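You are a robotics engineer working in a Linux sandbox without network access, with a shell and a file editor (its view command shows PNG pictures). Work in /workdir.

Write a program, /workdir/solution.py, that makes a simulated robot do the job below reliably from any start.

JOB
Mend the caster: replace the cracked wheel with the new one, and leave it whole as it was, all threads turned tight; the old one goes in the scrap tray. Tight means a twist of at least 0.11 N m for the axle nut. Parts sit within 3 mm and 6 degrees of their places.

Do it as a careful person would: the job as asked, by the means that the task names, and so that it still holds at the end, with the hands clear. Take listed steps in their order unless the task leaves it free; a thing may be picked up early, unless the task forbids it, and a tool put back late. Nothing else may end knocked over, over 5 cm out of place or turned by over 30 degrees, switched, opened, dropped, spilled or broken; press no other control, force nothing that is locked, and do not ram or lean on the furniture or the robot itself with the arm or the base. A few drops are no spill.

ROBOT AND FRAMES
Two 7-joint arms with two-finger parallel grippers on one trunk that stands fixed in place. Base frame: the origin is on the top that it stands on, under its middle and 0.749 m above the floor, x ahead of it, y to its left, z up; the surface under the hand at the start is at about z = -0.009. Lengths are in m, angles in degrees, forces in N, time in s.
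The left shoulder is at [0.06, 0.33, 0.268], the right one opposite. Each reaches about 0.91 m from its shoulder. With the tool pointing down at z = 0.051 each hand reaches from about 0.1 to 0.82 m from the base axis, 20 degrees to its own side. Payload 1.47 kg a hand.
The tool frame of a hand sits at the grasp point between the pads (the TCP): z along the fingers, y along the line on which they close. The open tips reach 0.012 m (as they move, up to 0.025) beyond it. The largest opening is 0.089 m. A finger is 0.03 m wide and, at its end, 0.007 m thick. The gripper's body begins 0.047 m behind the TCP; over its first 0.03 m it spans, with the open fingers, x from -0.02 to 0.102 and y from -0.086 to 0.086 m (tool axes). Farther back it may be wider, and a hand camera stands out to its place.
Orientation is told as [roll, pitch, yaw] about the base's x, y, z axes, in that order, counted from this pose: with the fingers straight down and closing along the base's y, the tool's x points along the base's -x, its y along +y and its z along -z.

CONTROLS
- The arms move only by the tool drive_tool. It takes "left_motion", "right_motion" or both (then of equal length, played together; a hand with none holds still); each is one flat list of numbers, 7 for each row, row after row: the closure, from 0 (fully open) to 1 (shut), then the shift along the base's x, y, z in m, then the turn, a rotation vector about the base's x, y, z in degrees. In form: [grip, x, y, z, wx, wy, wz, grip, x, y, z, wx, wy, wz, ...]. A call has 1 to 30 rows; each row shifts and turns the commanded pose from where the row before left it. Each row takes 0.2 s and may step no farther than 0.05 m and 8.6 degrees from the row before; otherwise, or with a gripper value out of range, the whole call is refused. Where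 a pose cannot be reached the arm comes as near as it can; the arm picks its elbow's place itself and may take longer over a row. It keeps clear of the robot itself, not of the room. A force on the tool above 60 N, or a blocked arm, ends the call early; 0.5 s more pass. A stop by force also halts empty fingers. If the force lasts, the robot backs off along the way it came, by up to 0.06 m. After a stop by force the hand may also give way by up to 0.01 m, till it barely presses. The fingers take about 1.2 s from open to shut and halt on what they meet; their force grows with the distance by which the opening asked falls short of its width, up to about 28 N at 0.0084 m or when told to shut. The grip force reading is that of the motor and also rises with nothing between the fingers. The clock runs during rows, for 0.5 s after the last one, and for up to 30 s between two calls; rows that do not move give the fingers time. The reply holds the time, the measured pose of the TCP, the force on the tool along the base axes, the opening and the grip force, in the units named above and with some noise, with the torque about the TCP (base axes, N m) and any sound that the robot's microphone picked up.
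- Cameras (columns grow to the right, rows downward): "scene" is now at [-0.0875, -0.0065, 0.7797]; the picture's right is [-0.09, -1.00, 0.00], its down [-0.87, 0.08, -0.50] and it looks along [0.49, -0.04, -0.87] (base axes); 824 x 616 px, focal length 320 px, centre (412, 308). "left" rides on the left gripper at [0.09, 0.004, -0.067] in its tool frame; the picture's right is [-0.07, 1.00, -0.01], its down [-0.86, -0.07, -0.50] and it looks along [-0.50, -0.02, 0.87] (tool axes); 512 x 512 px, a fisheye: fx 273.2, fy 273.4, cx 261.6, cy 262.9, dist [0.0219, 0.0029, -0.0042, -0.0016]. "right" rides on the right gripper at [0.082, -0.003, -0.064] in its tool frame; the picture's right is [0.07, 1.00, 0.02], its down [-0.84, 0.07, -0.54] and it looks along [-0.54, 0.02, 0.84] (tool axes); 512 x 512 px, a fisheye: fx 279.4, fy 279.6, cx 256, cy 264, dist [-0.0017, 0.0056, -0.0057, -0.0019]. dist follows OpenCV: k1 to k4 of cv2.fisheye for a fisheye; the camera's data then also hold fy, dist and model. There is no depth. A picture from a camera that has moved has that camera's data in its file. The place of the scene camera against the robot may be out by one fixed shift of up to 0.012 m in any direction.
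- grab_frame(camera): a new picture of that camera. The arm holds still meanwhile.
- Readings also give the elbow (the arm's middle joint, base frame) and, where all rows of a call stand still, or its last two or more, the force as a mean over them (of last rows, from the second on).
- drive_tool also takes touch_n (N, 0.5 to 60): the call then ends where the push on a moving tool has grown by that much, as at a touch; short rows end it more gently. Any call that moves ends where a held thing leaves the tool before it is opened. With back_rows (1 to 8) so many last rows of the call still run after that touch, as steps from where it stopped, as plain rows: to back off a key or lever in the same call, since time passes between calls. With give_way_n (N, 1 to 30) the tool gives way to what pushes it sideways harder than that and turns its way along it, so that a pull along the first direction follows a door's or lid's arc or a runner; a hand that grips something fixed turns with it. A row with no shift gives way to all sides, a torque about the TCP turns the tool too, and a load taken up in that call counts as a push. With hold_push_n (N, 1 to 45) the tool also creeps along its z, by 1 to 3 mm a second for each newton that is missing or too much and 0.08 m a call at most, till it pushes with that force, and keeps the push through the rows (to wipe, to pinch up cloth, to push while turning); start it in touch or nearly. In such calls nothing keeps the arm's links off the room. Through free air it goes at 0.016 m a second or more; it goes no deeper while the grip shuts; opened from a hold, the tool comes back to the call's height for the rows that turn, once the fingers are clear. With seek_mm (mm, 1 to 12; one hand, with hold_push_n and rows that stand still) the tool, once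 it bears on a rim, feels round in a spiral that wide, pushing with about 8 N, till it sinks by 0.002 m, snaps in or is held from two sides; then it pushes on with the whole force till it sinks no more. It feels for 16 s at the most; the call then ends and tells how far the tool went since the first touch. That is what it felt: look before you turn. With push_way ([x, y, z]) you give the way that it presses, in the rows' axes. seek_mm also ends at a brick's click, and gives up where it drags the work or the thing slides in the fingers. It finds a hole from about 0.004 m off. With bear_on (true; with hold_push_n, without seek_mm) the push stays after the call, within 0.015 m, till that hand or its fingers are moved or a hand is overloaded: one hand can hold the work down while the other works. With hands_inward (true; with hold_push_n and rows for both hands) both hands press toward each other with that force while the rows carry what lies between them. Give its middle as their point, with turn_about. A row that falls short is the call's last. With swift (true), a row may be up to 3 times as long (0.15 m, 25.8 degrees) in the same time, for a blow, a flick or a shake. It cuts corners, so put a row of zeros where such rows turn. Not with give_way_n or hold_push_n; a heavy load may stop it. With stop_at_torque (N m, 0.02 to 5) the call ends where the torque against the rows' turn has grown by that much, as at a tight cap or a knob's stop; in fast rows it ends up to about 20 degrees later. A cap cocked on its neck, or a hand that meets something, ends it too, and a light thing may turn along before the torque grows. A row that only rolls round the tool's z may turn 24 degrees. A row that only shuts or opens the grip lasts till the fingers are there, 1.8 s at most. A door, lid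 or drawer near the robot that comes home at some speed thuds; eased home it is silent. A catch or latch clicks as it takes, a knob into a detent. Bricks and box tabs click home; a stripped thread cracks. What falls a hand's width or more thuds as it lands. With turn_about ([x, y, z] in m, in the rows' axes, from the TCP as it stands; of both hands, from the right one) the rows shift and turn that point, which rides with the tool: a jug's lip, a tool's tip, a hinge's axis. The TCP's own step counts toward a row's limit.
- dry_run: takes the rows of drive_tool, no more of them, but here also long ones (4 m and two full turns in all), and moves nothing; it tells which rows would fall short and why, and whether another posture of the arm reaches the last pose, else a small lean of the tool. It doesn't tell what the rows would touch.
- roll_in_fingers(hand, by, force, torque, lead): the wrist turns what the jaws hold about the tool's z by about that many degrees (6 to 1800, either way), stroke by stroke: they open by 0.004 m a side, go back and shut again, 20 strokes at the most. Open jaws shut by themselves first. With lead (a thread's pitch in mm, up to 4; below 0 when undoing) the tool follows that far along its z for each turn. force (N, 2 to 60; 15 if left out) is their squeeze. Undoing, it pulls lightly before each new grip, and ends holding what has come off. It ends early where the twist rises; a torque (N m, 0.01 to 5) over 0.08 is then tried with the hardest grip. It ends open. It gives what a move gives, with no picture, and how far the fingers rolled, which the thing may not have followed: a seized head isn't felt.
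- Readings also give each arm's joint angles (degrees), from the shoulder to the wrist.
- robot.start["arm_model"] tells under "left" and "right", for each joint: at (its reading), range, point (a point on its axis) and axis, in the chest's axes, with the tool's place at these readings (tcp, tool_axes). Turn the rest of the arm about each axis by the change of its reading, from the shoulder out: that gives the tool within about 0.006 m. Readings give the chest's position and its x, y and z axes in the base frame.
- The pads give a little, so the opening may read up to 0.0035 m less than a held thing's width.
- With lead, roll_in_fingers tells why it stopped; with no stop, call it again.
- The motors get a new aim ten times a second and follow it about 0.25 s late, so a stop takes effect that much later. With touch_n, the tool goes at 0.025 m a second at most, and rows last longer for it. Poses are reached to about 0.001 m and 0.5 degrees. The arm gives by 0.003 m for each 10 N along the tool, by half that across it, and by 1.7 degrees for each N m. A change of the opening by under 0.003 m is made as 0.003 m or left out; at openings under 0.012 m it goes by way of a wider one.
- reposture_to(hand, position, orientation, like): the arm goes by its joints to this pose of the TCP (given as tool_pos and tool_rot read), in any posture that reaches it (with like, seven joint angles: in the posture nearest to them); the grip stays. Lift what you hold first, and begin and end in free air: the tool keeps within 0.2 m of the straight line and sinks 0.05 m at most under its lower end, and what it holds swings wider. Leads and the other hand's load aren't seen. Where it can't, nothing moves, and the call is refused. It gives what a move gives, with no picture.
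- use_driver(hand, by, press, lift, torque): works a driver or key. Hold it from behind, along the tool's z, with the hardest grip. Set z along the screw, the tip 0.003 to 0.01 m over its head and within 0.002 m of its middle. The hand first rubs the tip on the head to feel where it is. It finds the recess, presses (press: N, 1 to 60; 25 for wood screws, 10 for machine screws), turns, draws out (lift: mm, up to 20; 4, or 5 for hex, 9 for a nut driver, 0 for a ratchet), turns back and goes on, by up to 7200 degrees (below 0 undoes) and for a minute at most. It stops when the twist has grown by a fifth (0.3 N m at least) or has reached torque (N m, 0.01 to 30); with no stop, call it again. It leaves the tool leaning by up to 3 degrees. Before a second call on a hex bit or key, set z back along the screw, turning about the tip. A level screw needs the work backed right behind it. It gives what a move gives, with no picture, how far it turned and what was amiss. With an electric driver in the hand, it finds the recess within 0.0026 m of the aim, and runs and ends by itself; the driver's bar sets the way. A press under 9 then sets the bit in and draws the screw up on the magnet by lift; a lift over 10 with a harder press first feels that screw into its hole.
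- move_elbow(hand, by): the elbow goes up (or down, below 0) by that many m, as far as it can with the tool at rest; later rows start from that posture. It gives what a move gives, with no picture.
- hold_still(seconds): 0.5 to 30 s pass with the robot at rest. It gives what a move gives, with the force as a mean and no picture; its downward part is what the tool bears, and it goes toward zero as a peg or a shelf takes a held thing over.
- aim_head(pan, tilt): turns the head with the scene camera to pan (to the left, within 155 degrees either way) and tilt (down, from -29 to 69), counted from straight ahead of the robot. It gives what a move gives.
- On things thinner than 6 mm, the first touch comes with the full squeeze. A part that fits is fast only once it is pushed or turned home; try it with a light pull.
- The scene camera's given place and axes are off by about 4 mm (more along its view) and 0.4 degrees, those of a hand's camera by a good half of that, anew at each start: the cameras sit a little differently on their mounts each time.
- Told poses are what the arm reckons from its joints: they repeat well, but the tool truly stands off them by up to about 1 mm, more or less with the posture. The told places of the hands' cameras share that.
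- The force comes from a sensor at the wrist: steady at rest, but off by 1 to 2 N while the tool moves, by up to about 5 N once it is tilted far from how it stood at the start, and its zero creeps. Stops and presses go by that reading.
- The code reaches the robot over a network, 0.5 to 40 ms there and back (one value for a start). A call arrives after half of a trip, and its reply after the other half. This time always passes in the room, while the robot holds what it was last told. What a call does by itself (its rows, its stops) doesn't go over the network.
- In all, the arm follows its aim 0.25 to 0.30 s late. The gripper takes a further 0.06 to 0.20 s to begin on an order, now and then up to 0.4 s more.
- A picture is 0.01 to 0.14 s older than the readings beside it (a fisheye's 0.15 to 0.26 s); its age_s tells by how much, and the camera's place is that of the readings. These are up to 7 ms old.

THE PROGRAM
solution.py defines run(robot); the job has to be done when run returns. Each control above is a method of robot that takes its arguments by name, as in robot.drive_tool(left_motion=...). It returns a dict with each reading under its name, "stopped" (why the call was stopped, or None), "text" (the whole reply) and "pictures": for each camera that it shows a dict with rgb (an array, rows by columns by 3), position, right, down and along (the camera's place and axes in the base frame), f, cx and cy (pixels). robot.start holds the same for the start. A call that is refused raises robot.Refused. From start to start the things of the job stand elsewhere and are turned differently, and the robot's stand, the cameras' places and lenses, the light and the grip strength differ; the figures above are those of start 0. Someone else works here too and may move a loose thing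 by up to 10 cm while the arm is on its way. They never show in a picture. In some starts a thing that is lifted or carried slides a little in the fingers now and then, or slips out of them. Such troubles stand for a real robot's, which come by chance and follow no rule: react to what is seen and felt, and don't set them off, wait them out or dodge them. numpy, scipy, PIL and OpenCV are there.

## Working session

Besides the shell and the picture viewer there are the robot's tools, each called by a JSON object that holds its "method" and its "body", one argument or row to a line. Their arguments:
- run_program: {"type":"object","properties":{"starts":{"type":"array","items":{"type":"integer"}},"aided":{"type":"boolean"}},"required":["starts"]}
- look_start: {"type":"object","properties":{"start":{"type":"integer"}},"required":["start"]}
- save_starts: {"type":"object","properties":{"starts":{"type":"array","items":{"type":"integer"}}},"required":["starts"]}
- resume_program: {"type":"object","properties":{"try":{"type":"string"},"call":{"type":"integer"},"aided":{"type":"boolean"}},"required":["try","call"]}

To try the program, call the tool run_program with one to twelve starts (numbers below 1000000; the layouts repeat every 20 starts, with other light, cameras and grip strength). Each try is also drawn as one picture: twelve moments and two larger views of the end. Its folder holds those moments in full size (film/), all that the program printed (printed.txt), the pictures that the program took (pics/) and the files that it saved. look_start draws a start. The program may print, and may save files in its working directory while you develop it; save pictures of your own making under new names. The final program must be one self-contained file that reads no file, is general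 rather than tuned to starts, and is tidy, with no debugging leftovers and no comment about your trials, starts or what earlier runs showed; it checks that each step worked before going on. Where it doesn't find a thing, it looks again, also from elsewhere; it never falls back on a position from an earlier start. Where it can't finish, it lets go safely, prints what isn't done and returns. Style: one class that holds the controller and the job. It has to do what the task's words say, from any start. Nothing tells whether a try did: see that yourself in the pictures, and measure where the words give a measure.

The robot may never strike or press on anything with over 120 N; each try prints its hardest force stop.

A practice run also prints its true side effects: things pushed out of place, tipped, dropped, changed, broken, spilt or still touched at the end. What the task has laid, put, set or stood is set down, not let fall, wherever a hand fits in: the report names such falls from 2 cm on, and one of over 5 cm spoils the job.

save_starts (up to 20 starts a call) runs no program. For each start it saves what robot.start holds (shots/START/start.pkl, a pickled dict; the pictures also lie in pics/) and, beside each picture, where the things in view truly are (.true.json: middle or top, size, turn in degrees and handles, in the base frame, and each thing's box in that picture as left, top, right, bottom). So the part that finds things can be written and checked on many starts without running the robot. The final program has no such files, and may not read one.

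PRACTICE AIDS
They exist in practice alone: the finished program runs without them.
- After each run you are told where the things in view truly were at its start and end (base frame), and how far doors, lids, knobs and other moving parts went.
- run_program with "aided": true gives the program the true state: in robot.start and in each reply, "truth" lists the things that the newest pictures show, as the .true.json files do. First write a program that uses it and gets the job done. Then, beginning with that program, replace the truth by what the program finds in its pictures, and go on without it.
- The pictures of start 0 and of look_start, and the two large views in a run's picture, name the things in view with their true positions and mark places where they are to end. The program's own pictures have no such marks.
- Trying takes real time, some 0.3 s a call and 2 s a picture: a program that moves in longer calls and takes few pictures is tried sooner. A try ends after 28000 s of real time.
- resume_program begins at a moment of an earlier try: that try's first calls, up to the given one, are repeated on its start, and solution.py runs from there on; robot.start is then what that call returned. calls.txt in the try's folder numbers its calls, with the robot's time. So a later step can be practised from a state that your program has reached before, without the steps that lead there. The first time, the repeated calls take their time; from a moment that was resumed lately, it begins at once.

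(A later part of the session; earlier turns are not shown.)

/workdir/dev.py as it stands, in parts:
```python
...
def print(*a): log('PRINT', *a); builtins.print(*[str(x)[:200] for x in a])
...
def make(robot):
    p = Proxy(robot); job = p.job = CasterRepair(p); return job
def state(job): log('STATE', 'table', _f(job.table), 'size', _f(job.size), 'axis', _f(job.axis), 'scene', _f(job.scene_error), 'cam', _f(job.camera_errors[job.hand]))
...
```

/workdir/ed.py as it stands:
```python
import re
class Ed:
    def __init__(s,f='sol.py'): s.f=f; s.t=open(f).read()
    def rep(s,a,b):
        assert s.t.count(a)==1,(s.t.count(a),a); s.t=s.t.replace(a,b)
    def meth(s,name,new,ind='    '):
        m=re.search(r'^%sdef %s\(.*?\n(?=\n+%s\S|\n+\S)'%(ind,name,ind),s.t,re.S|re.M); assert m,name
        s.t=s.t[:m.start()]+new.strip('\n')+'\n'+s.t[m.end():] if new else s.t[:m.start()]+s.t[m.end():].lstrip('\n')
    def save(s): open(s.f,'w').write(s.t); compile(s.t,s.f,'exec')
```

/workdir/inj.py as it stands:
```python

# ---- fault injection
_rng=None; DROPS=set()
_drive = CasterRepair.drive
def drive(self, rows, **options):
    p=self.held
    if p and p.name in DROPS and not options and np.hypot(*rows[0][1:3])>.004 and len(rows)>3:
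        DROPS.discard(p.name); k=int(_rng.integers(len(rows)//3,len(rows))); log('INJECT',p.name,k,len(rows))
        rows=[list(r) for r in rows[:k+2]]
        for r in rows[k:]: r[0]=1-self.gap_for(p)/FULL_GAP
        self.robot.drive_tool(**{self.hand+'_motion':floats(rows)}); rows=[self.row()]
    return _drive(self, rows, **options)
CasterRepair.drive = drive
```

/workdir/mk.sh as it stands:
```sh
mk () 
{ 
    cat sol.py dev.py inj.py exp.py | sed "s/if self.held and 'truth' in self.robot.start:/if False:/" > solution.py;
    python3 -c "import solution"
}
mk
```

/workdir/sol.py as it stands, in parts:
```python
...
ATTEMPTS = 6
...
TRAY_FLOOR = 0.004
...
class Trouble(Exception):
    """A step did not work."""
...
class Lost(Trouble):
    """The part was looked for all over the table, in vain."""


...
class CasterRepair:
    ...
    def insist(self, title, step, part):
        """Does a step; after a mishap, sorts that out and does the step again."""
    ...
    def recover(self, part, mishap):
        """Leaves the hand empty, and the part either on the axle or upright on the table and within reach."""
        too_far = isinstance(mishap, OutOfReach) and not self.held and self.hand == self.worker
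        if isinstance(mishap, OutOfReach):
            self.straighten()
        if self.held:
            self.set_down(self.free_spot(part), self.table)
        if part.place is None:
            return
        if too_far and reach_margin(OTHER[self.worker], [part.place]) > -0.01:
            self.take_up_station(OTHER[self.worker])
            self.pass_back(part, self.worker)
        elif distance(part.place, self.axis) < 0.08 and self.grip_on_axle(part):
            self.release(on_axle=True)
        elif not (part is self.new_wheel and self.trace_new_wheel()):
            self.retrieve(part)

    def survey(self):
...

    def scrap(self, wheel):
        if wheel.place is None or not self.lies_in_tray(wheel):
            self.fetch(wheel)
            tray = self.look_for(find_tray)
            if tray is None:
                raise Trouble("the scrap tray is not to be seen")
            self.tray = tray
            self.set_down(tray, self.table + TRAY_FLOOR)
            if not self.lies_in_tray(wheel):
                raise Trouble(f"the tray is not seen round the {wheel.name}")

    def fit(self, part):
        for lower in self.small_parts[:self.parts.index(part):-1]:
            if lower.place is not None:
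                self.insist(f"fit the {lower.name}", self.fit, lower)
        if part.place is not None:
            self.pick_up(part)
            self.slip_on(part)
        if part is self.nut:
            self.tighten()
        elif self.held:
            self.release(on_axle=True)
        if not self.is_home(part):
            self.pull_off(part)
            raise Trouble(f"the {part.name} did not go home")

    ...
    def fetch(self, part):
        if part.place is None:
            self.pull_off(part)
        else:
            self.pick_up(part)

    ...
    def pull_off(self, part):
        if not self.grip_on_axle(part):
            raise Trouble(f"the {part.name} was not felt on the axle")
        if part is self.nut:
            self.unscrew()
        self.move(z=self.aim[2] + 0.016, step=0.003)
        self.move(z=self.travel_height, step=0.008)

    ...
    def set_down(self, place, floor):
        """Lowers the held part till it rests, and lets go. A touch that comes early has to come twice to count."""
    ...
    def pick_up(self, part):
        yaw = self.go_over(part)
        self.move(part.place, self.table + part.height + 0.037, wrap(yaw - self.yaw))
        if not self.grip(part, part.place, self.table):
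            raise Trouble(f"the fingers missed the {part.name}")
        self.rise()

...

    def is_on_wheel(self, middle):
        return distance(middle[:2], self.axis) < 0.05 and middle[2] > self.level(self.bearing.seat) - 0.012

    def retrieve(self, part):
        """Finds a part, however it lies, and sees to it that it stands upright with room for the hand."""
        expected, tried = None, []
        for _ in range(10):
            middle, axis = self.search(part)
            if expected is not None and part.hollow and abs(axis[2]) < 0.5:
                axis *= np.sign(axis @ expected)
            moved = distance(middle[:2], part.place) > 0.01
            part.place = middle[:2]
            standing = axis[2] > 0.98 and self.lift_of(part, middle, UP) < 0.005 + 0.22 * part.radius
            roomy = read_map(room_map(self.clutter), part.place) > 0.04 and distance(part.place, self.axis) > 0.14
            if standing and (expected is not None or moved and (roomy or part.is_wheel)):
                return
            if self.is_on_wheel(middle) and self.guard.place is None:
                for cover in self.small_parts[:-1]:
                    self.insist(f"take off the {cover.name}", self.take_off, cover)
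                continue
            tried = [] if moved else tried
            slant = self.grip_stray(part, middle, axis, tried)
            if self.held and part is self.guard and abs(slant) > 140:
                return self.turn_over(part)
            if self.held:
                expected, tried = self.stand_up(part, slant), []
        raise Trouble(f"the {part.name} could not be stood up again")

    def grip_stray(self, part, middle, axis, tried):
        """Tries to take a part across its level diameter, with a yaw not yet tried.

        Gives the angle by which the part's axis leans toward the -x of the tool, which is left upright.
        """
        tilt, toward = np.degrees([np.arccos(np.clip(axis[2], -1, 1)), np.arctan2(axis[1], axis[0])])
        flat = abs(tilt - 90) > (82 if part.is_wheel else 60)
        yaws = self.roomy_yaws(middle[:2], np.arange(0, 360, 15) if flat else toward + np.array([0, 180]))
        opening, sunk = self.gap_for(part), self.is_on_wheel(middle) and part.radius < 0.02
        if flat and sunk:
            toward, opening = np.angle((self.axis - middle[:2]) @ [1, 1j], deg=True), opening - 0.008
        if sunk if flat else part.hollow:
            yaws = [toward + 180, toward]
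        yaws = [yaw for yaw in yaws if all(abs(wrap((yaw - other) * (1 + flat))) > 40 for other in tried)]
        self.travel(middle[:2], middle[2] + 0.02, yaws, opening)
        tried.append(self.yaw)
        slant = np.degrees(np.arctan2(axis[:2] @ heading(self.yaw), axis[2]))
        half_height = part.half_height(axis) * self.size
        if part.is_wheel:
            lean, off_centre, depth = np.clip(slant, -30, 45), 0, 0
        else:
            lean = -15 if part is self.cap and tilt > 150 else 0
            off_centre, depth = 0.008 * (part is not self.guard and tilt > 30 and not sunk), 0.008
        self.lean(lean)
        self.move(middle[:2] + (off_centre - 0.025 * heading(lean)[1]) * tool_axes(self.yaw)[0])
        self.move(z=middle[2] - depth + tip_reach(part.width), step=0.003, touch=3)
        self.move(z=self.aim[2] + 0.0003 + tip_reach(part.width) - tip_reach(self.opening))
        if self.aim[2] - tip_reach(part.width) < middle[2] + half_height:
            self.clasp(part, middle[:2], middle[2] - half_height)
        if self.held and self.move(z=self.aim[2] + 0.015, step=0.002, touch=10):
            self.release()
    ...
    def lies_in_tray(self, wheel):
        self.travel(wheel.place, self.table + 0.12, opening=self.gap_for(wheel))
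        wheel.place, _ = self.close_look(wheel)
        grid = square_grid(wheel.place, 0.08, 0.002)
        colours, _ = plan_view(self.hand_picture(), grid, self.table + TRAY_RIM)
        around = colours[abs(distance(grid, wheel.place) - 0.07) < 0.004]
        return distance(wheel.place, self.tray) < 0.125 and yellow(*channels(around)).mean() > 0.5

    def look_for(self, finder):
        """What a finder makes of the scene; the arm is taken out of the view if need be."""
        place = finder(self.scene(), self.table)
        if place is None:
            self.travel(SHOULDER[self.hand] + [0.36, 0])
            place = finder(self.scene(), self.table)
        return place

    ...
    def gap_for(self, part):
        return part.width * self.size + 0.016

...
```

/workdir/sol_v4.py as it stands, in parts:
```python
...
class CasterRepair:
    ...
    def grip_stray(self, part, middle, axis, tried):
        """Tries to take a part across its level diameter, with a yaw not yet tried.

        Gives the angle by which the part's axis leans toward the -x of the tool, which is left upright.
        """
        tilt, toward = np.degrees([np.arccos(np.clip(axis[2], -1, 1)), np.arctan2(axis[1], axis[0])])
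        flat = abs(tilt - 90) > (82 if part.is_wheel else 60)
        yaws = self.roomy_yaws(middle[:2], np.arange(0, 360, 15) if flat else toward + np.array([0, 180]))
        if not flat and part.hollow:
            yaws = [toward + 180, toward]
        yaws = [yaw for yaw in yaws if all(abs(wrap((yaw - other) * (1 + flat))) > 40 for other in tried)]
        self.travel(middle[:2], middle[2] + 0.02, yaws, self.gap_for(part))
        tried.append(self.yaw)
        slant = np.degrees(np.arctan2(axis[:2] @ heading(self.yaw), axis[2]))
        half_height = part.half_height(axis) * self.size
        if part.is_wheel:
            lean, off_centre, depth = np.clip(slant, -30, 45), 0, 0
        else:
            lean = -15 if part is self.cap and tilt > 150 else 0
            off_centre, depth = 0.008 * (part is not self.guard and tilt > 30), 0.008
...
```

```bash
cd /workdir && cat > /tmp/e.py <<'E'
from ed import *
e=Ed()
e.meth('is_on_wheel','')
e.rep('''            if self.is_on_wheel(middle) and self.guard.place is None:
                for cover in self.small_parts[:-1]:
                    self.insist(f"take off the {cover.name}", self.take_off, cover)
                continue
''','')
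e.rep('''        for lower in self.small_parts[:self.parts.index(part):-1]:
            if lower.place is not None:
                self.insist(f"fit the {lower.name}", self.fit, lower)
''','')
e.rep('''        opening, sunk = self.gap_for(part), self.is_on_wheel(middle) and part.radius < 0.02
        if flat and sunk:
            toward, opening = np.angle((self.axis - middle[:2]) @ [1, 1j], deg=True), opening - 0.008
        if sunk if flat else part.hollow:
''','''        if not flat and part.hollow:
''')
e.rep('middle[2] + 0.02, yaws, opening)','middle[2] + 0.02, yaws, self.gap_for(part))')
e.rep(' and not sunk','')
e.rep('''            self.retrieve(part)
''','''            self.retrieve(part, misplaced=isinstance(mishap, NotSeen))
''')
e.rep('''    def retrieve(self, part):
        """Finds a part, however it lies, and sees to it that it stands upright with room for the hand."""
''','''    def retrieve(self, part, misplaced):
        """Finds a part, however it lies, and sees to it that it stands upright with room for the hand.

        A misplaced part, one that a close look failed to make out, is not left at its old place in any case.
        """
''')
e.rep('''            if standing and (expected is not None or moved and (roomy or part.is_wheel)):''','''            if standing and (expected is not None or (moved or not misplaced) and (roomy or part.is_wheel)):''')
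e.rep('''raise Trouble(f"the {part.name} could not be stood up again")''','''raise Lost(f"the {part.name} could not be stood up again")''')
e.rep('''    """The part was looked for all over the table, in vain."""''','''    """The part is nowhere to be found, or lies where the fingers do not get it."""''')
e.rep('''            self.fetch(wheel)
''','''            if wheel.place is None:
                self.pull_off(wheel)
            else:
                self.pick_up(wheel)
''')
e.meth('fetch','')
e.meth('scrap','''
    def scrap(self, wheel):
        if wheel.place is None:
            self.pull_off(wheel)
        elif self.lies_in_tray(wheel):
            return
        else:
            self.pick_up(wheel)
        tray = self.look_for(find_tray)
        if tray is None:
            raise Trouble("the scrap tray is not to be seen")
        self.tray = tray
        self.set_down(tray, self.table + TRAY_FLOOR)
        if not self.lies_in_tray(wheel):
            raise Trouble(f"the tray is not seen round the {wheel.name}")
''')
e.save()
E
PYTHONPATH=. python3 /tmp/e.py; grep -n "log(\|truth" sol.py | grep -v np.log; awk 'length>120{print FILENAME": "FNR}' sol.py; python3 -m pyflakes sol.py 2>&1 | head; cp sol.py solution.py; cp sol.py sol_v5.py; python3 -c "import solution"; diff sol_v4.py sol.py | head -220
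```

```text
python3.13: No module named pyflakes
17a18
> LEAST_REACH = 0.2
19d19
< CRAMPED_REACH = 0.25  # nearer to its shoulder than this, an arm needs its elbow upright
343a344,349
> def reach_margin(hand, places):
>     """How far the worst of the places lies within the ring of the table that this arm reaches."""
>     radii = distance(places, SHOULDER[hand])
>     return min(radii.min() - LEAST_REACH, FULL_REACH - radii.max())
> 
> 
368c374
<     """The part was looked for all over the table, in vain."""
---
>     """The part is nowhere to be found, or lies where the fingers do not get it."""
442c448
<         if too_far and distance(part.place, SHOULDER[OTHER[self.worker]]) < FULL_REACH:
---
>         if too_far and reach_margin(OTHER[self.worker], [part.place]) > -0.01:
447,448c453,454
<         else:
<             self.retrieve(part)
---
>         elif not (part is self.new_wheel and self.trace_new_wheel()):
>             self.retrieve(part, misplaced=isinstance(mishap, NotSeen))
467c473,474
<         if distance(self.axis, SHOULDER[self.hand]) < 0.3:
---
>         places = list(found.values())
>         if reach_margin(self.worker, places) < min(0.02, reach_margin(OTHER[self.worker], places) - 0.03):
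494,495c501,503
<         self.fetch(part)
<         self.park(part)
---
>         if part.place is None:
>             self.pull_off(part)
>             self.park(part)
498,503c506,518
<         if wheel.place is None or not self.lies_in_tray(wheel):
<             self.fetch(wheel)
<             self.tray = self.look_for_tray()
<             self.set_down(self.tray, self.table + TRAY_FLOOR)
<             if not self.lies_in_tray(wheel):
<                 raise Trouble(f"the tray is not seen round the {wheel.name}")
---
>         if wheel.place is None:
>             self.pull_off(wheel)
>         elif self.lies_in_tray(wheel):
>             return
>         else:
>             self.pick_up(wheel)
>         tray = self.look_for(find_tray)
>         if tray is None:
>             raise Trouble("the scrap tray is not to be seen")
>         self.tray = tray
>         self.set_down(tray, self.table + TRAY_FLOOR)
>         if not self.lies_in_tray(wheel):
>             raise Trouble(f"the tray is not seen round the {wheel.name}")
536,541d550
<     def fetch(self, part):
<         if part.place is None:
<             self.pull_off(part)
<         else:
<             self.pick_up(part)
< 
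662a672
>             self.clutter |= distance(map_grid(MAP_CELL), place) < 0.02
688c698,699
<         margins = [room_map(self.clutter_now()) - max(part.radius + 0.02, part.width / 2 + 0.045),
---
>         room = room_map(self.clutter_now())
>         margins = [room - max(part.radius + 0.02, part.width / 2 + 0.045), 5 * (room - part.radius - 0.005),
698,699c709,721
<     def retrieve(self, part):
<         """Finds a part, however it lies, and sees to it that it stands upright with room for the hand."""
---
>     def trace_new_wheel(self):
>         """Tells whether the scene camera shows the new wheel somewhere else than before."""
>         seen = self.look_for(find_new_wheel)
>         if seen is None or distance(seen, self.new_wheel.place) < 0.025:
>             return False
>         self.new_wheel.place = seen
>         return True
> 
>     def retrieve(self, part, misplaced):
>         """Finds a part, however it lies, and sees to it that it stands upright with room for the hand.
> 
>         A misplaced part, one that a close look failed to make out, is not left at its old place in any case.
>         """
709c731
<             if standing and (expected is not None or moved and (roomy or part.is_wheel)):
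---
>             if standing and (expected is not None or (moved or not misplaced) and (roomy or part.is_wheel)):
717c739
<         raise Trouble(f"the {part.name} could not be stood up again")
---
>         raise Lost(f"the {part.name} could not be stood up again")
953,955c975,978
<     def look_for_tray(self):
<         tray = find_tray(self.scene(), self.table)
<         if tray is None:
---
>     def look_for(self, finder):
>         """What a finder makes of the scene; the arm is taken out of the view if need be."""
>         place = finder(self.scene(), self.table)
>         if place is None:
957,960c980,981
<             tray = find_tray(self.scene(), self.table)
<         if tray is None:
<             raise Trouble("the scrap tray is not to be seen")
<         return tray
---
>             place = finder(self.scene(), self.table)
>         return place
1022,1025d1042
<     def joints(self):
<         return self.reply[f"{self.hand}_joint angles"]
< 
<     @property
1119,1122c1136
<         radius = distance(place, SHOULDER[self.hand])
<         if radius < CRAMPED_REACH and abs(self.joints[2]) > 45:
<             self.straighten()
<         if radius < FULL_REACH:
---
>         if distance(place, SHOULDER[self.hand]) < FULL_REACH:
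1138c1152
<         wrist = self.joints[6] * SIDE[self.hand]
---
>         wrist = self.reply[f"{self.hand}_joint angles"][6] * SIDE[self.hand]
1169c1183
<         """Gives the arm its elbow-up posture back; it drifts out of that as it works."""
---
>         """Gives the arm its elbow-up posture back, if there is a way; it drifts out of that as it works."""
1171,1173c1185,1192
<         radius = np.clip(distance(self.aim[:2], SHOULDER[self.hand]), 0.26, 0.45)
<         self.move(SHOULDER[self.hand] + radius * heading(self.azimuth(self.aim)), 0.4, turn=0)
<         self.fold(self.hand, -50, 0.34)
---
>         for radius, outward in ((0.42, -50), (0.5, -10), (0.42, 30)):
>             self.move(SHOULDER[self.hand] + radius * heading(self.azimuth(self.aim)), 0.4, turn=0)
>             try:
>                 self.fold(self.hand, outward, 0.36)
>                 break
>             except Trouble:
>                 continue
>         self.move(SHOULDER[self.hand] + 0.36 * heading(-50 * SIDE[self.hand]))
```

{"method": "run_program", "body": {
  "starts": [211,208,231,228,200,201,202,213,214,216,217,219]
}}

```text
start 211: the program ran to its end; ended at 923 s after 364 calls; force stops 0; side effects: none; picture: runs/039_start211/film.png
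truly, at the start (base frame, m): new wheel middle [0.291, -0.126, 0.013], turned -83.0 degrees; thread guard middle [0.245, 0.031, 0.072], turned -85.0 degrees; thick washer middle [0.245, 0.031, 0.088], turned -85.0 degrees; axle nut middle [0.245, 0.031, 0.096], turned -85.0 degrees; axle cap middle [0.245, 0.031, 0.111], turned -85.0 degrees; cracked wheel middle [0.245, 0.031, 0.051], turned -85.0 degrees; scrap top [0.244, 0.234, 0.002], turned -86.0 degrees; caster leaflet middle [0.483, -0.181, 0.124], turned -87.0 degrees; scrap tray middle [0.244, 0.234, 0.016], turned -86.0 degrees; duct tape middle [0.543, 0.203, 0.024], turned -29.0 degrees
truly, at the end (base frame, m): new wheel middle [0.245, 0.032, 0.051], turned 172.0 degrees; thread guard middle [0.245, 0.031, 0.072], turned -83.0 degrees; thick washer middle [0.245, 0.031, 0.088], turned -98.0 degrees; axle nut middle [0.245, 0.031, 0.096], turned -95.0 degrees; axle cap middle [0.245, 0.031, 0.111], turned -86.0 degrees; cracked wheel middle [0.245, 0.235, 0.017], turned -144.0 degrees; scrap top [0.244, 0.234, 0.002], turned -86.0 degrees; caster leaflet middle [0.483, -0.181, 0.124], turned -87.0 degrees
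The caster is mended and the cracked wheel lies in the scrap tray.

start 208: the program ran to its end; ended at 995 s after 393 calls; force stops 0; side effects: none; picture: runs/039_start208/film.png
truly, at the start (base frame, m): new wheel middle [0.327, -0.329, 0.01], turned 86.0 degrees; thread guard middle [0.295, -0.138, 0.07], turned -85.0 degrees; thick washer middle [0.295, -0.138, 0.086], turned -85.0 degrees; axle nut middle [0.295, -0.138, 0.094], turned -85.0 degrees; axle cap middle [0.295, -0.138, 0.109], turned -85.0 degrees; cracked wheel middle [0.295, -0.138, 0.048], turned -85.0 degrees; scrap top [0.303, 0.092, -0.002], turned -88.0 degrees; scrap tray middle [0.303, 0.092, 0.011], turned -88.0 degrees; rubber mallet middle [0.532, 0.338, 0.023], turned -121.0 degrees; duct tape middle [0.625, 0.119, 0.019], turned -103.0 degrees; caster leaflet middle [0.601, -0.358, 0.134], turned -85.0 degrees
truly, at the end (base frame, m): new wheel middle [0.295, -0.138, 0.048], turned 84.0 degrees; thread guard middle [0.295, -0.138, 0.07], turned 4.0 degrees; thick washer middle [0.295, -0.138, 0.086], turned -85.0 degrees; axle nut middle [0.295, -0.138, 0.094], turned 25.0 degrees; axle cap middle [0.295, -0.138, 0.109], turned -23.0 degrees; cracked wheel middle [0.304, 0.095, 0.013], turned -85.0 degrees; scrap top [0.303, 0.092, -0.002], turned -88.0 degrees
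The caster is mended and the cracked wheel lies in the scrap tray.

start 231: the program ran to its end; ended at 921 s after 363 calls; force stops 0; side effects: none; picture: runs/039_start231/film.png
truly, at the start (base frame, m): new wheel middle [0.291, -0.126, 0.013], turned -83.0 degrees; thread guard middle [0.245, 0.031, 0.072], turned -85.0 degrees; axle spacer middle [0.245, 0.031, 0.082], turned -85.0 degrees; thick washer middle [0.245, 0.031, 0.088], turned -85.0 degrees; axle nut middle [0.245, 0.031, 0.096], turned -85.0 degrees; axle cap middle [0.245, 0.031, 0.111], turned -85.0 degrees; cracked wheel middle [0.245, 0.031, 0.051], turned -85.0 degrees; scrap top [0.244, 0.234, 0.002], turned -86.0 degrees; caster leaflet middle [0.483, -0.181, 0.124], turned -87.0 degrees; rubber mallet middle [0.545, 0.559, 0.027], turned -81.0 degrees; duct tape middle [0.543, 0.203, 0.024], turned -29.0 degrees
truly, at the end (base frame, m): new wheel middle [0.245, 0.03, 0.051], turned 22.0 degrees; thread guard middle [0.245, 0.03, 0.072], turned -85.0 degrees; axle spacer middle [0.245, 0.03, 0.082], turned -88.0 degrees; thick washer middle [0.245, 0.031, 0.088], turned -86.0 degrees; axle cap middle [0.245, 0.031, 0.111], turned -50.0 degrees; cracked wheel middle [0.244, 0.239, 0.017], turned -85.0 degrees; scrap top [0.244, 0.234, 0.002], turned -86.0 degrees
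The caster is mended and the cracked wheel lies in the scrap tray.

start 228: the program ran to its end; ended at 942 s after 372 calls; force stops 0; side effects: none; picture: runs/039_start228/film.png
truly, at the start (base frame, m): new wheel middle [0.327, -0.329, 0.01], turned 86.0 degrees; thread guard middle [0.295, -0.138, 0.07], turned -85.0 degrees; thick washer middle [0.295, -0.138, 0.086], turned -85.0 degrees; axle nut middle [0.295, -0.138, 0.094], turned -85.0 degrees; axle cap middle [0.295, -0.138, 0.109], turned -85.0 degrees; cracked wheel middle [0.295, -0.138, 0.048], turned -85.0 degrees; scrap top [0.303, 0.092, -0.002], turned -88.0 degrees; scrap tray middle [0.303, 0.092, 0.011], turned -88.0 degrees; rubber mallet middle [0.532, 0.338, 0.023], turned -121.0 degrees; duct tape middle [0.625, 0.12, 0.019], turned -103.0 degrees; caster leaflet middle [0.601, -0.358, 0.134], turned -85.0 degrees
truly, at the end (base frame, m): new wheel middle [0.296, -0.137, 0.048], turned 86.0 degrees; thread guard middle [0.295, -0.138, 0.07], turned 19.0 degrees; thick washer middle [0.295, -0.138, 0.086], turned -85.0 degrees; axle nut middle [0.295, -0.138, 0.094], turned 24.0 degrees; axle cap middle [0.295, -0.138, 0.109], turned -37.0 degrees; cracked wheel middle [0.302, 0.093, 0.013], turned -85.0 degrees; scrap top [0.303, 0.092, -0.002], turned -87.0 degrees
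The caster is mended and the cracked wheel lies in the scrap tray.

start 200: the program ran to its end; ended at 908 s after 397 calls; force stops 0; side effects: none; picture: runs/039_start200/film.png
truly, at the start (base frame, m): new wheel middle [0.055, -0.145, 0.006], turned 89.0 degrees; thread guard middle [0.264, -0.085, 0.068], turned -86.0 degrees; thick washer middle [0.264, -0.085, 0.085], turned -86.0 degrees; axle nut middle [0.264, -0.085, 0.093], turned -86.0 degrees; axle cap middle [0.264, -0.085, 0.108], turned -86.0 degrees; cracked wheel middle [0.264, -0.085, 0.046], turned -86.0 degrees; scrap top [0.272, 0.121, -0.005], turned -87.0 degrees; scrap tray middle [0.272, 0.121, 0.009], turned -87.0 degrees; duct tape middle [0.558, 0.083, 0.014], turned -82.0 degrees; caster leaflet middle [0.511, -0.347, 0.123], turned -80.0 degrees; washer rest middle [0.253, -0.396, -0.002], turned -27.0 degrees; rubber mallet middle [0.533, 0.447, 0.018], turned -59.0 degrees
truly, at the end (base frame, m): new wheel middle [0.265, -0.086, 0.046], turned -30.0 degrees; thread guard middle [0.264, -0.085, 0.068], turned -175.0 degrees; axle spacer middle [0.264, -0.085, 0.078], turned -86.0 degrees; thick washer middle [0.264, -0.085, 0.085], turned -87.0 degrees; axle cap middle [0.264, -0.085, 0.108], turned 13.0 degrees; cracked wheel middle [0.272, 0.124, 0.01], turned -89.0 degrees; scrap top [0.272, 0.121, -0.005], turned -87.0 degrees; scrap tray middle [0.272, 0.121, 0.009], turned -87.0 degrees
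Trying again to fit the bearing: the fingers missed the bearing.
The caster is mended and the cracked wheel lies in the scrap tray.

start 201: the program ran to its end; ended at 838 s after 372 calls; force stops 0; side effects: none; picture: runs/039_start201/film.png
truly, at the start (base frame, m): new wheel middle [0.224, -0.172, 0.015], turned 164.0 degrees; thread guard middle [0.307, -0.015, 0.077], turned -94.0 degrees; thick washer middle [0.307, -0.015, 0.094], turned -94.0 degrees; axle nut middle [0.307, -0.015, 0.102], turned -94.0 degrees; axle cap middle [0.307, -0.015, 0.117], turned -94.0 degrees; cracked wheel middle [0.307, -0.015, 0.055], turned -94.0 degrees; scrap top [0.339, 0.185, 0.004], turned -94.0 degrees; scrap tray middle [0.339, 0.185, 0.018], turned -94.0 degrees; caster leaflet middle [0.522, -0.348, 0.129], turned -107.0 degrees; duct tape middle [0.631, 0.178, 0.023], turned -81.0 degrees; washer rest middle [0.267, -0.37, 0.007], turned -46.0 degrees
truly, at the end (base frame, m): new wheel middle [0.307, -0.015, 0.055], turned -159.0 degrees; thread guard middle [0.307, -0.015, 0.077], turned -97.0 degrees; axle spacer middle [0.307, -0.015, 0.087], turned -91.0 degrees; thick washer middle [0.307, -0.015, 0.094], turned -92.0 degrees; axle cap middle [0.307, -0.015, 0.117], turned -115.0 degrees; cracked wheel middle [0.336, 0.19, 0.019], turned -94.0 degrees; scrap top [0.339, 0.185, 0.004], turned -94.0 degrees; scrap tray middle [0.339, 0.185, 0.018], turned -94.0 degrees
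Trying again to fit the new wheel: the fingers missed the new wheel.
The caster is mended and the cracked wheel lies in the scrap tray.

start 202: the program ran to its end; ended at 886 s after 363 calls; force stops 0; side effects: none; picture: runs/039_start202/film.png
truly, at the start (base frame, m): 
truly, at the end (base frame, m): new wheel middle [0.223, -0.14, 0.047], turned 89.0 degrees; thread guard middle [0.222, -0.14, 0.07], turned -175.0 degrees; thick washer middle [0.222, -0.14, 0.086], turned -83.0 degrees; axle cap middle [0.222, -0.14, 0.109], turned 7.0 degrees; cracked wheel middle [0.221, 0.111, 0.012], turned -85.0 degrees; scrap top [0.22, 0.106, -0.004], turned -81.0 degrees; scrap tray middle [0.22, 0.106, 0.01], turned -81.0 degrees
The caster is mended and the cracked wheel lies in the scrap tray.

start 213: the program ran to its end; ended at 970 s after 446 calls; force stops 0; side effects: none; picture: runs/039_start213/film.png
truly, at the start (base frame, m): new wheel middle [0.25, -0.356, 0.008], turned -143.0 degrees; thread guard middle [0.232, -0.17, 0.07], turned -90.0 degrees; thick washer middle [0.232, -0.17, 0.087], turned -90.0 degrees; axle nut middle [0.232, -0.17, 0.095], turned -90.0 degrees; axle cap middle [0.232, -0.17, 0.111], turned -90.0 degrees; cracked wheel middle [0.232, -0.17, 0.048], turned -90.0 degrees; scrap top [0.25, 0.06, -0.004], turned -93.0 degrees; caster leaflet middle [0.482, -0.402, 0.127], turned -88.0 degrees; duct tape middle [0.557, -0.019, 0.016], turned -40.0 degrees; rubber mallet middle [0.541, 0.261, 0.02], turned -109.0 degrees; scrap tray middle [0.25, 0.06, 0.01], turned -93.0 degrees; washer rest middle [0.194, -0.552, 0.0], turned -146.0 degrees
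truly, at the end (base frame, m): new wheel middle [0.232, -0.171, 0.048], turned 127.0 degrees; thread guard middle [0.232, -0.17, 0.07], turned -91.0 degrees; thick washer middle [0.232, -0.171, 0.087], turned -90.0 degrees; axle nut middle [0.232, -0.17, 0.095], turned 50.0 degrees; axle cap middle [0.232, -0.17, 0.111], turned -178.0 degrees; cracked wheel middle [0.253, 0.065, 0.012], turned -90.0 degrees; scrap top [0.25, 0.06, -0.004], turned -93.0 degrees; scrap tray middle [0.25, 0.06, 0.01], turned -93.0 degrees
Trying again to take off the spacer: the spacer slipped out of the fingers.
Trying again to lay the cracked wheel in the scrap tray: the cracked wheel slipped out of the fingers.
Trying again to fit the cap: the cap does not stand where it was.
The caster is mended and the cracked wheel lies in the scrap tray.

start 214: the program ran to its end; ended at 946 s after 380 calls; force stops 0; side effects: none; picture: runs/039_start214/film.png
truly, at the start (base frame, m): new wheel middle [0.28, -0.157, 0.006], turned 173.0 degrees; thread guard middle [0.302, -0.02, 0.07], turned -87.0 degrees; thick washer middle [0.302, -0.02, 0.087], turned -87.0 degrees; axle nut middle [0.302, -0.02, 0.095], turned -87.0 degrees; axle cap middle [0.302, -0.02, 0.11], turned -87.0 degrees; cracked wheel middle [0.302, -0.02, 0.047], turned -87.0 degrees; scrap top [0.318, 0.207, -0.005], turned -86.0 degrees; scrap tray middle [0.318, 0.207, 0.009], turned -86.0 degrees; caster leaflet middle [0.579, -0.172, 0.131], turned -94.0 degrees; duct tape middle [0.601, 0.199, 0.013], turned -42.0 degrees; washer rest middle [0.352, -0.36, -0.001], turned -70.0 degrees
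truly, at the end (base frame, m): new wheel middle [0.302, -0.02, 0.047], turned -172.0 degrees; thread guard middle [0.302, -0.02, 0.07], turned -65.0 degrees; axle spacer middle [0.302, -0.019, 0.08], turned -89.0 degrees; thick washer middle [0.302, -0.02, 0.087], turned -88.0 degrees; axle nut middle [0.302, -0.02, 0.095], turned 77.0 degrees; axle cap middle [0.302, -0.02, 0.11], turned -97.0 degrees; cracked wheel middle [0.32, 0.211, 0.011], turned -87.0 degrees; scrap top [0.318, 0.207, -0.005], turned -86.0 degrees; scrap tray middle [0.318, 0.207, 0.009], turned -86.0 degrees
Trying again to fit the bearing: the fingers missed the bearing.
The caster is mended and the cracked wheel lies in the scrap tray.

start 216: the program ran to its end; ended at 763 s after 469 calls; force stops 0; side effects: none; picture: runs/039_start216/film.png
truly, at the start (base frame, m): new wheel middle [0.188, -0.17, 0.012], turned 32.0 degrees; thread guard middle [0.215, -0.021, 0.072], turned -91.0 degrees; thick washer middle [0.215, -0.021, 0.087], turned -91.0 degrees; axle nut middle [0.215, -0.021, 0.095], turned -91.0 degrees; axle cap middle [0.215, -0.021, 0.109], turned -91.0 degrees; cracked wheel middle [0.215, -0.021, 0.05], turned -91.0 degrees; scrap top [0.25, 0.187, 0.002], turned -101.0 degrees; scrap tray middle [0.25, 0.187, 0.015], turned -101.0 degrees; duct tape middle [0.513, 0.171, 0.023], turned -38.0 degrees; caster leaflet middle [0.447, -0.348, 0.13], turned -83.0 degrees; rubber mallet middle [0.52, 0.466, 0.026], turned -113.0 degrees
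truly, at the end (base frame, m): new wheel middle [0.188, -0.17, 0.012], turned 32.0 degrees; thread guard middle [0.216, -0.021, 0.072], turned -91.0 degrees; thick washer middle [0.215, -0.021, 0.087], turned -97.0 degrees; axle nut middle [0.422, 0.007, 0.003], turned -59.0 degrees; axle cap middle [0.39, 0.06, 0.005], turned -89.0 degrees; cracked wheel middle [0.216, -0.021, 0.05], turned -91.0 degrees; scrap top [0.25, 0.187, 0.002], turned -101.0 degrees; scrap tray middle [0.25, 0.187, 0.015], turned -101.0 degrees
Trying again to take off the washer: the washer slipped out of the fingers.
Trying again to take off the washer: the left arm does not reach [ 0.18 -0.34].
Trying again to take off the washer: the left arm does not reach [ 0.27 -0.38].
Trying again to bring the washer within reach: the washer does not stand where it was.
Trying again to bring the washer within reach: the right arm does not reach [ 0.18 -0.34].
Trying again to bring the washer within reach: the right arm does not reach [ 0.18 -0.34].
Trying again to bring the washer within reach: the right arm does not reach [ 0.18 -0.34].
Trying again to bring the washer within reach: the right arm does not reach [ 0.18 -0.34].
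Trying again to take off the washer: the right arm does not reach [ 0.18 -0.34].
Trying again to take off the washer: the left arm does not reach [ 0.18 -0.34].
Stopped, because the left arm does not reach [ 0.18 -0.34]. Not done: take off the washer; take off the spacer; take off the guard; take off the bearing; lay the cracked wheel in the scrap tray; fit the new wheel; fit the bearing; fit the guard; fit the spacer; fit the washer; fit the nut; fit the cap; see that the cracked wheel still lies in the tray.

start 217: the program ran to its end; ended at 871 s after 357 calls; force stops 0; side effects: none; picture: runs/039_start217/film.png
truly, at the start (base frame, m): new wheel middle [0.236, -0.355, 0.007], turned 5.0 degrees; thread guard middle [0.224, -0.191, 0.069], turned -96.0 degrees; axle spacer middle [0.224, -0.191, 0.079], turned -96.0 degrees; thick washer middle [0.224, -0.191, 0.085], turned -96.0 degrees; axle nut middle [0.224, -0.191, 0.093], turned -96.0 degrees; axle cap middle [0.224, -0.191, 0.108], turned -96.0 degrees; cracked wheel middle [0.224, -0.191, 0.047], turned -96.0 degrees; scrap top [0.272, 0.032, -0.004], turned -89.0 degrees; caster leaflet middle [0.49, -0.481, 0.129], turned -97.0 degrees; duct tape middle [0.597, -0.024, 0.016], turned -76.0 degrees; rubber mallet middle [0.6, 0.204, 0.019], turned -86.0 degrees; scrap tray middle [0.272, 0.032, 0.009], turned -89.0 degrees; washer rest middle [0.128, -0.486, -0.001], turned -91.0 degrees
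truly, at the end (base frame, m): new wheel middle [0.225, -0.191, 0.047], turned -84.0 degrees; thread guard middle [0.224, -0.191, 0.069], turned -97.0 degrees; thick washer middle [0.224, -0.191, 0.085], turned -97.0 degrees; axle cap middle [0.224, -0.191, 0.108], turned -45.0 degrees; cracked wheel middle [0.271, 0.032, 0.011], turned -96.0 degrees; scrap top [0.272, 0.032, -0.004], turned -89.0 degrees; scrap tray middle [0.272, 0.032, 0.009], turned -89.0 degrees
The caster is mended and the cracked wheel lies in the scrap tray.

start 219: the program ran to its end; ended at 421 s after 154 calls; force stops 0; side effects: none; picture: runs/039_start219/film.png
truly, at the start (base frame, m): new wheel middle [0.326, 0.212, 0.008], turned -8.0 degrees; thread guard middle [0.292, -0.021, 0.069], turned -92.0 degrees; thick washer middle [0.292, -0.021, 0.085], turned -92.0 degrees; axle nut middle [0.292, -0.021, 0.093], turned -92.0 degrees; axle cap middle [0.292, -0.021, 0.107], turned -92.0 degrees; cracked wheel middle [0.292, -0.021, 0.047], turned -92.0 degrees; scrap top [0.341, -0.183, -0.003], turned -78.0 degrees; caster leaflet middle [0.577, -0.206, 0.128], turned -86.0 degrees; scrap tray middle [0.341, -0.183, 0.01], turned -78.0 degrees; washer rest middle [0.246, -0.377, 0.001], turned -106.0 degrees; duct tape middle [0.575, 0.165, 0.018], turned -86.0 degrees
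truly, at the end (base frame, m): new wheel middle [0.326, 0.212, 0.008], turned -8.0 degrees; wheel bearing middle [0.292, -0.021, 0.063], turned -92.0 degrees; thread guard middle [0.282, -0.008, 0.096], turned -115.0 degrees; axle spacer middle [0.342, 0.34, -0.002], turned -92.0 degrees; thick washer middle [0.439, 0.3, -0.005], turned -123.0 degrees; axle nut middle [0.398, 0.111, -0.001], turned 64.0 degrees; axle cap middle [0.154, -0.12, 0.001], turned -92.0 degrees; cracked wheel middle [0.292, -0.021, 0.047], turned -92.0 degrees; scrap top [0.341, -0.183, -0.003], turned -78.0 degrees
Trying again to take off the guard: the guard was not felt on the axle.
Trying again to take off the guard: the guard was not felt on the axle.
Trying again to take off the guard: the guard was not felt on the axle.
Trying again to take off the guard: the guard was not felt on the axle.
Trying again to take off the guard: the guard was not felt on the axle.
Stopped, because the guard was not felt on the axle. Not done: take off the guard; take off the bearing; lay the cracked wheel in the scrap tray; fit the new wheel; fit the bearing; fit the guard; fit the spacer; fit the washer; fit the nut; fit the cap; see that the cracked wheel still lies in the tray.
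```

```bash
cd /workdir; sed -n '72,100p' runs/039_start216/calls.txt | tr '\n' ';'; echo; sed -n '100,135p' runs/039_start219/calls.txt | tr '\n' ';'; cat > exp.py <<'E'

def run(robot):
    j=make(robot)
    def stop(*a,**k): raise KeyboardInterrupt
    j.search=stop; global ATTEMPTS; ATTEMPTS=2
    _s=j.take_off
    def take_off(p):
        if p is j.bearing: stop()
        _s(p)
    j.take_off=take_off
    try: j.run()
    except KeyboardInterrupt: pass
    state(j)
E
bash mk.sh
```

```text
72 280.8 s grab_frame;73 283.4 s drive_tool;74 283.4 s dry_run;75 289.6 s drive_tool;76 291.1 s drive_tool;77 292.7 s drive_tool;78 294.1 s drive_tool;79 295.8 s drive_tool;80 297.6 s drive_tool;81 299.4 s drive_tool;82 299.4 s dry_run;83 300.1 s drive_tool;84 301.7 s drive_tool;85 303.7 s drive_tool;86 305.4 s drive_tool;87 305.4 s dry_run;88 308.4 s drive_tool;89 309.4 s hold_still;90 309.4 s grab_frame;91 309.4 s dry_run;92 310.6 s drive_tool;93 311.6 s hold_still;94 311.6 s grab_frame;95 313.2 s dry_run;96 315.0 s drive_tool;97 316.0 s hold_still;98 316.0 s grab_frame;99 316.0 s dry_run;100 317.1 s drive_tool;
100 309.0 s dry_run;101 312.6 s drive_tool;102 315.1 s drive_tool;103 317.5 s drive_tool;104 320.4 s drive_tool;105 321.5 s drive_tool;106 323.1 s drive_tool;107 324.1 s hold_still;108 324.1 s grab_frame;109 326.7 s drive_tool;110 326.7 s dry_run;111 330.2 s drive_tool;112 332.2 s drive_tool;113 334.9 s drive_tool;114 340.5 s drive_tool;115 342.0 s drive_tool;116 344.2 s drive_tool;117 344.2 s dry_run;118 345.0 s drive_tool;119 346.9 s drive_tool;120 348.9 s drive_tool;121 350.6 s drive_tool;122 352.4 s drive_tool;123 354.6 s drive_tool;124 354.6 s dry_run;125 355.3 s drive_tool;126 357.3 s drive_tool;127 359.2 s drive_tool;128 364.8 s drive_tool;129 367.0 s drive_tool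;130 369.1 s drive_tool;131 369.2 s dry_run;132 369.9 s drive_tool;133 371.9 s drive_tool;134 373.8 s drive_tool;135 379.4 s drive_tool;
```

View /workdir/runs/039_start219/film.png

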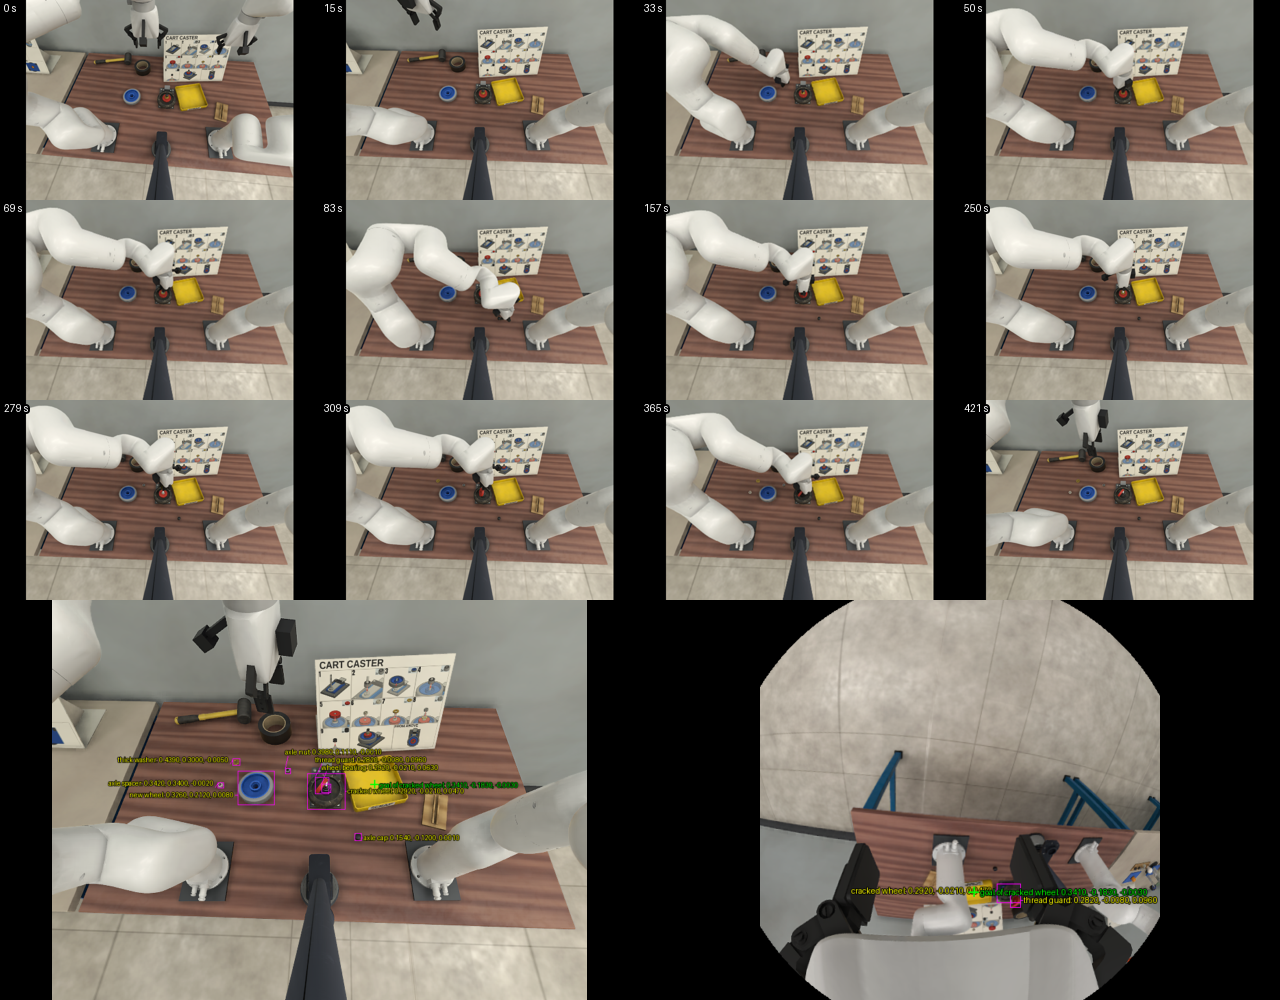

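{"method": "run_program", "body": {
  "starts": [216,219],
  "aided": true
}}

```text
start 216: the program ran to its end; ended at 377 s after 126 calls; force stops 0; side effects: none; picture: runs/040_start216/film.png
truly, at the start (base frame, m): new wheel middle [0.188, -0.17, 0.012], turned 32.0 degrees; thread guard middle [0.215, -0.021, 0.072], turned -91.0 degrees; thick washer middle [0.215, -0.021, 0.087], turned -91.0 degrees; axle nut middle [0.215, -0.021, 0.095], turned -91.0 degrees; axle cap middle [0.215, -0.021, 0.109], turned -91.0 degrees; cracked wheel middle [0.215, -0.021, 0.05], turned -91.0 degrees; scrap top [0.25, 0.187, 0.002], turned -101.0 degrees; scrap tray middle [0.25, 0.187, 0.015], turned -101.0 degrees; duct tape middle [0.513, 0.171, 0.023], turned -38.0 degrees; caster leaflet middle [0.447, -0.348, 0.13], turned -83.0 degrees; rubber mallet middle [0.52, 0.466, 0.026], turned -113.0 degrees
truly, at the end (base frame, m): new wheel middle [0.188, -0.17, 0.012], turned 32.0 degrees; wheel bearing middle [0.215, -0.021, 0.066], turned -91.0 degrees; thread guard middle [0.338, 0.421, 0.003], turned -89.0 degrees; axle spacer middle [0.342, 0.344, 0.002], turned -91.0 degrees; thick washer middle [0.482, 0.004, -0.001], turned -83.0 degrees; axle nut middle [0.421, -0.001, 0.003], turned -75.0 degrees; axle cap middle [0.389, 0.06, 0.005], turned -89.0 degrees; cracked wheel middle [0.215, -0.021, 0.05], turned -91.0 degrees; scrap top [0.25, 0.187, 0.002], turned -101.0 degrees; rubber mallet middle [0.52, 0.466, 0.026], turned -113.0 degrees; scrap tray middle [0.25, 0.187, 0.015], turned -101.0 degrees; duct tape middle [0.513, 0.171, 0.023], turned -38.0 degrees

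start 219: the program ran to its end; ended at 287 s after 85 calls; force stops 0; side effects: cw washer was dropped, not set down; picture: runs/040_start219/film.png
truly, at the start (base frame, m): new wheel middle [0.326, 0.212, 0.008], turned -8.0 degrees; thread guard middle [0.292, -0.021, 0.069], turned -92.0 degrees; thick washer middle [0.292, -0.021, 0.085], turned -92.0 degrees; axle nut middle [0.292, -0.021, 0.093], turned -92.0 degrees; axle cap middle [0.292, -0.021, 0.107], turned -92.0 degrees; cracked wheel middle [0.292, -0.021, 0.047], turned -92.0 degrees; scrap top [0.341, -0.183, -0.003], turned -78.0 degrees; caster leaflet middle [0.577, -0.206, 0.128], turned -86.0 degrees; scrap tray middle [0.341, -0.183, 0.01], turned -78.0 degrees; washer rest middle [0.246, -0.377, 0.001], turned -106.0 degrees; duct tape middle [0.575, 0.165, 0.018], turned -86.0 degrees
truly, at the end (base frame, m): new wheel middle [0.326, 0.212, 0.008], turned -8.0 degrees; thread guard middle [0.291, -0.021, 0.069], turned -92.0 degrees; axle spacer middle [0.291, -0.021, 0.079], turned -92.0 degrees; thick washer middle [0.423, 0.285, -0.005], turned -144.0 degrees; axle nut middle [0.398, 0.112, -0.001], turned 64.0 degrees; axle cap middle [0.154, -0.121, 0.001], turned -92.0 degrees; cracked wheel middle [0.292, -0.021, 0.047], turned -92.0 degrees; scrap top [0.341, -0.183, -0.003], turned -78.0 degrees; duct tape middle [0.575, 0.165, 0.018], turned -86.0 degrees; rubber mallet middle [0.645, 0.412, 0.02], turned -83.0 degrees
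Trying again to take off the washer: the washer slipped out of the fingers.
```

```bash
cd /workdir && cat > solution.py <<'E'
def run(robot):
    L=robot.start
    print({k:L[k] for k in ('clock','left_tool_pos','left_tool_rot','left_wrist_force','left_moment','left_finger_gap','left_grasp_force','stopped')}, [l for l in L['text'].split('\n') if 'heard' in l])
    for t in robot.grab_frame(camera='left')['truth']:
        if any(n in t['name'] for n in ('guard','thick washer','spacer')): print(t['name'],t['centre'],t['tilt'])
E
grep -n -A6 "> grip (guard" runs/040_start216/log.txt runs/033_start139/log.txt | cut -c1-200 | head -16
```

```text
runs/040_start216/log.txt:176:> grip (guard,[0.2156, -0.0213],0.0666)
runs/040_start216/log.txt-177-    #112 drive  t 351.4 [0.2162, -0.0209, 0.1074] [0.0, 0.0, 114.6] F [-0.2, 0.2, -0.2] M [-0.04, -0.04, -0.01] g 0.0672  
runs/040_start216/log.txt-178-    #113 drive {'touch_n': 3} t 354.0 [0.2161, -0.0218, 0.09] [-0.1, 0.1, 114.6] F [-0.2, -0.3, 0.1] M [0.03, -0.04, 0.0] g 0.0672  
runs/040_start216/log.txt-179-    #114 drive  t 355.9 [0.2161, -0.0219, 0.0901] [-0.1, 0.1, 114.6] F [-0.2, -0.2, 0.2] M [0.03, -0.03, -0.01] g 0.0515  
runs/040_start216/log.txt-180-< grip True
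runs/040_start216/log.txt-181-    #115 drive  t 357.6 [0.2167, -0.0216, 0.1068] [-0.1, 0.1, 114.6] F [0.0, 0.6, -0.3] M [-0.08, -0.02, -0.01] g 0.0515  
runs/040_start216/log.txt-182-    #116 drive  t 360.0 [0.2161, -0.0216, 0.1703] [-0.1, 0.1, 114.5] F [-0.5, 0.4, -0.4] M [-0.08, -0.09, -0.01] g 0.0513  
--
runs/033_start139/log.txt:175:> grip (guard,[0.2918, -0.0213],0.0635)
runs/033_start139/log.txt-176-    #112 drive  t 336.8 [0.2925, -0.0219, 0.1051] [0.2, 0.1, 123.7] F [0.1, -0.3, 0.4] M [0.05, 0.01, 0.0] g 0.0692  
runs/033_start139/log.txt-177-    #113 drive {'touch_n': 3} t 338.8 [0.2922, -0.0219, 0.0867] [0.2, 0.1, 123.7] F [0.2, -0.2, 0.4] M [0.04, 0.04, -0.01] g 0.0692  
runs/033_start139/log.txt-178-    #114 drive  t 340.7 [0.2923, -0.022, 0.0868] [0.2, 0.1, 123.7] F [0.4, -0.2, 0.6] M [0.04, 0.07, -0.01] g 0.0524  
runs/033_start139/log.txt-179-< grip True
runs/033_start139/log.txt-180-    #115 drive  t 342.4 [0.2922, -0.0215, 0.1031] [0.2, 0.1, 123.7] F [0.3, -0.4, -0.4] M [0.06, 0.06, -0.01] g 0.0524  
runs/033_start139/log.txt-181-    #116 drive  t 344.6 [0.2926, -0.0219, 0.1668] [0.2, 0.1, 123.7] F [0.2, -0.2, -0.2] M [0.03, 0.03, -0.01] g 0.0524  
--
```

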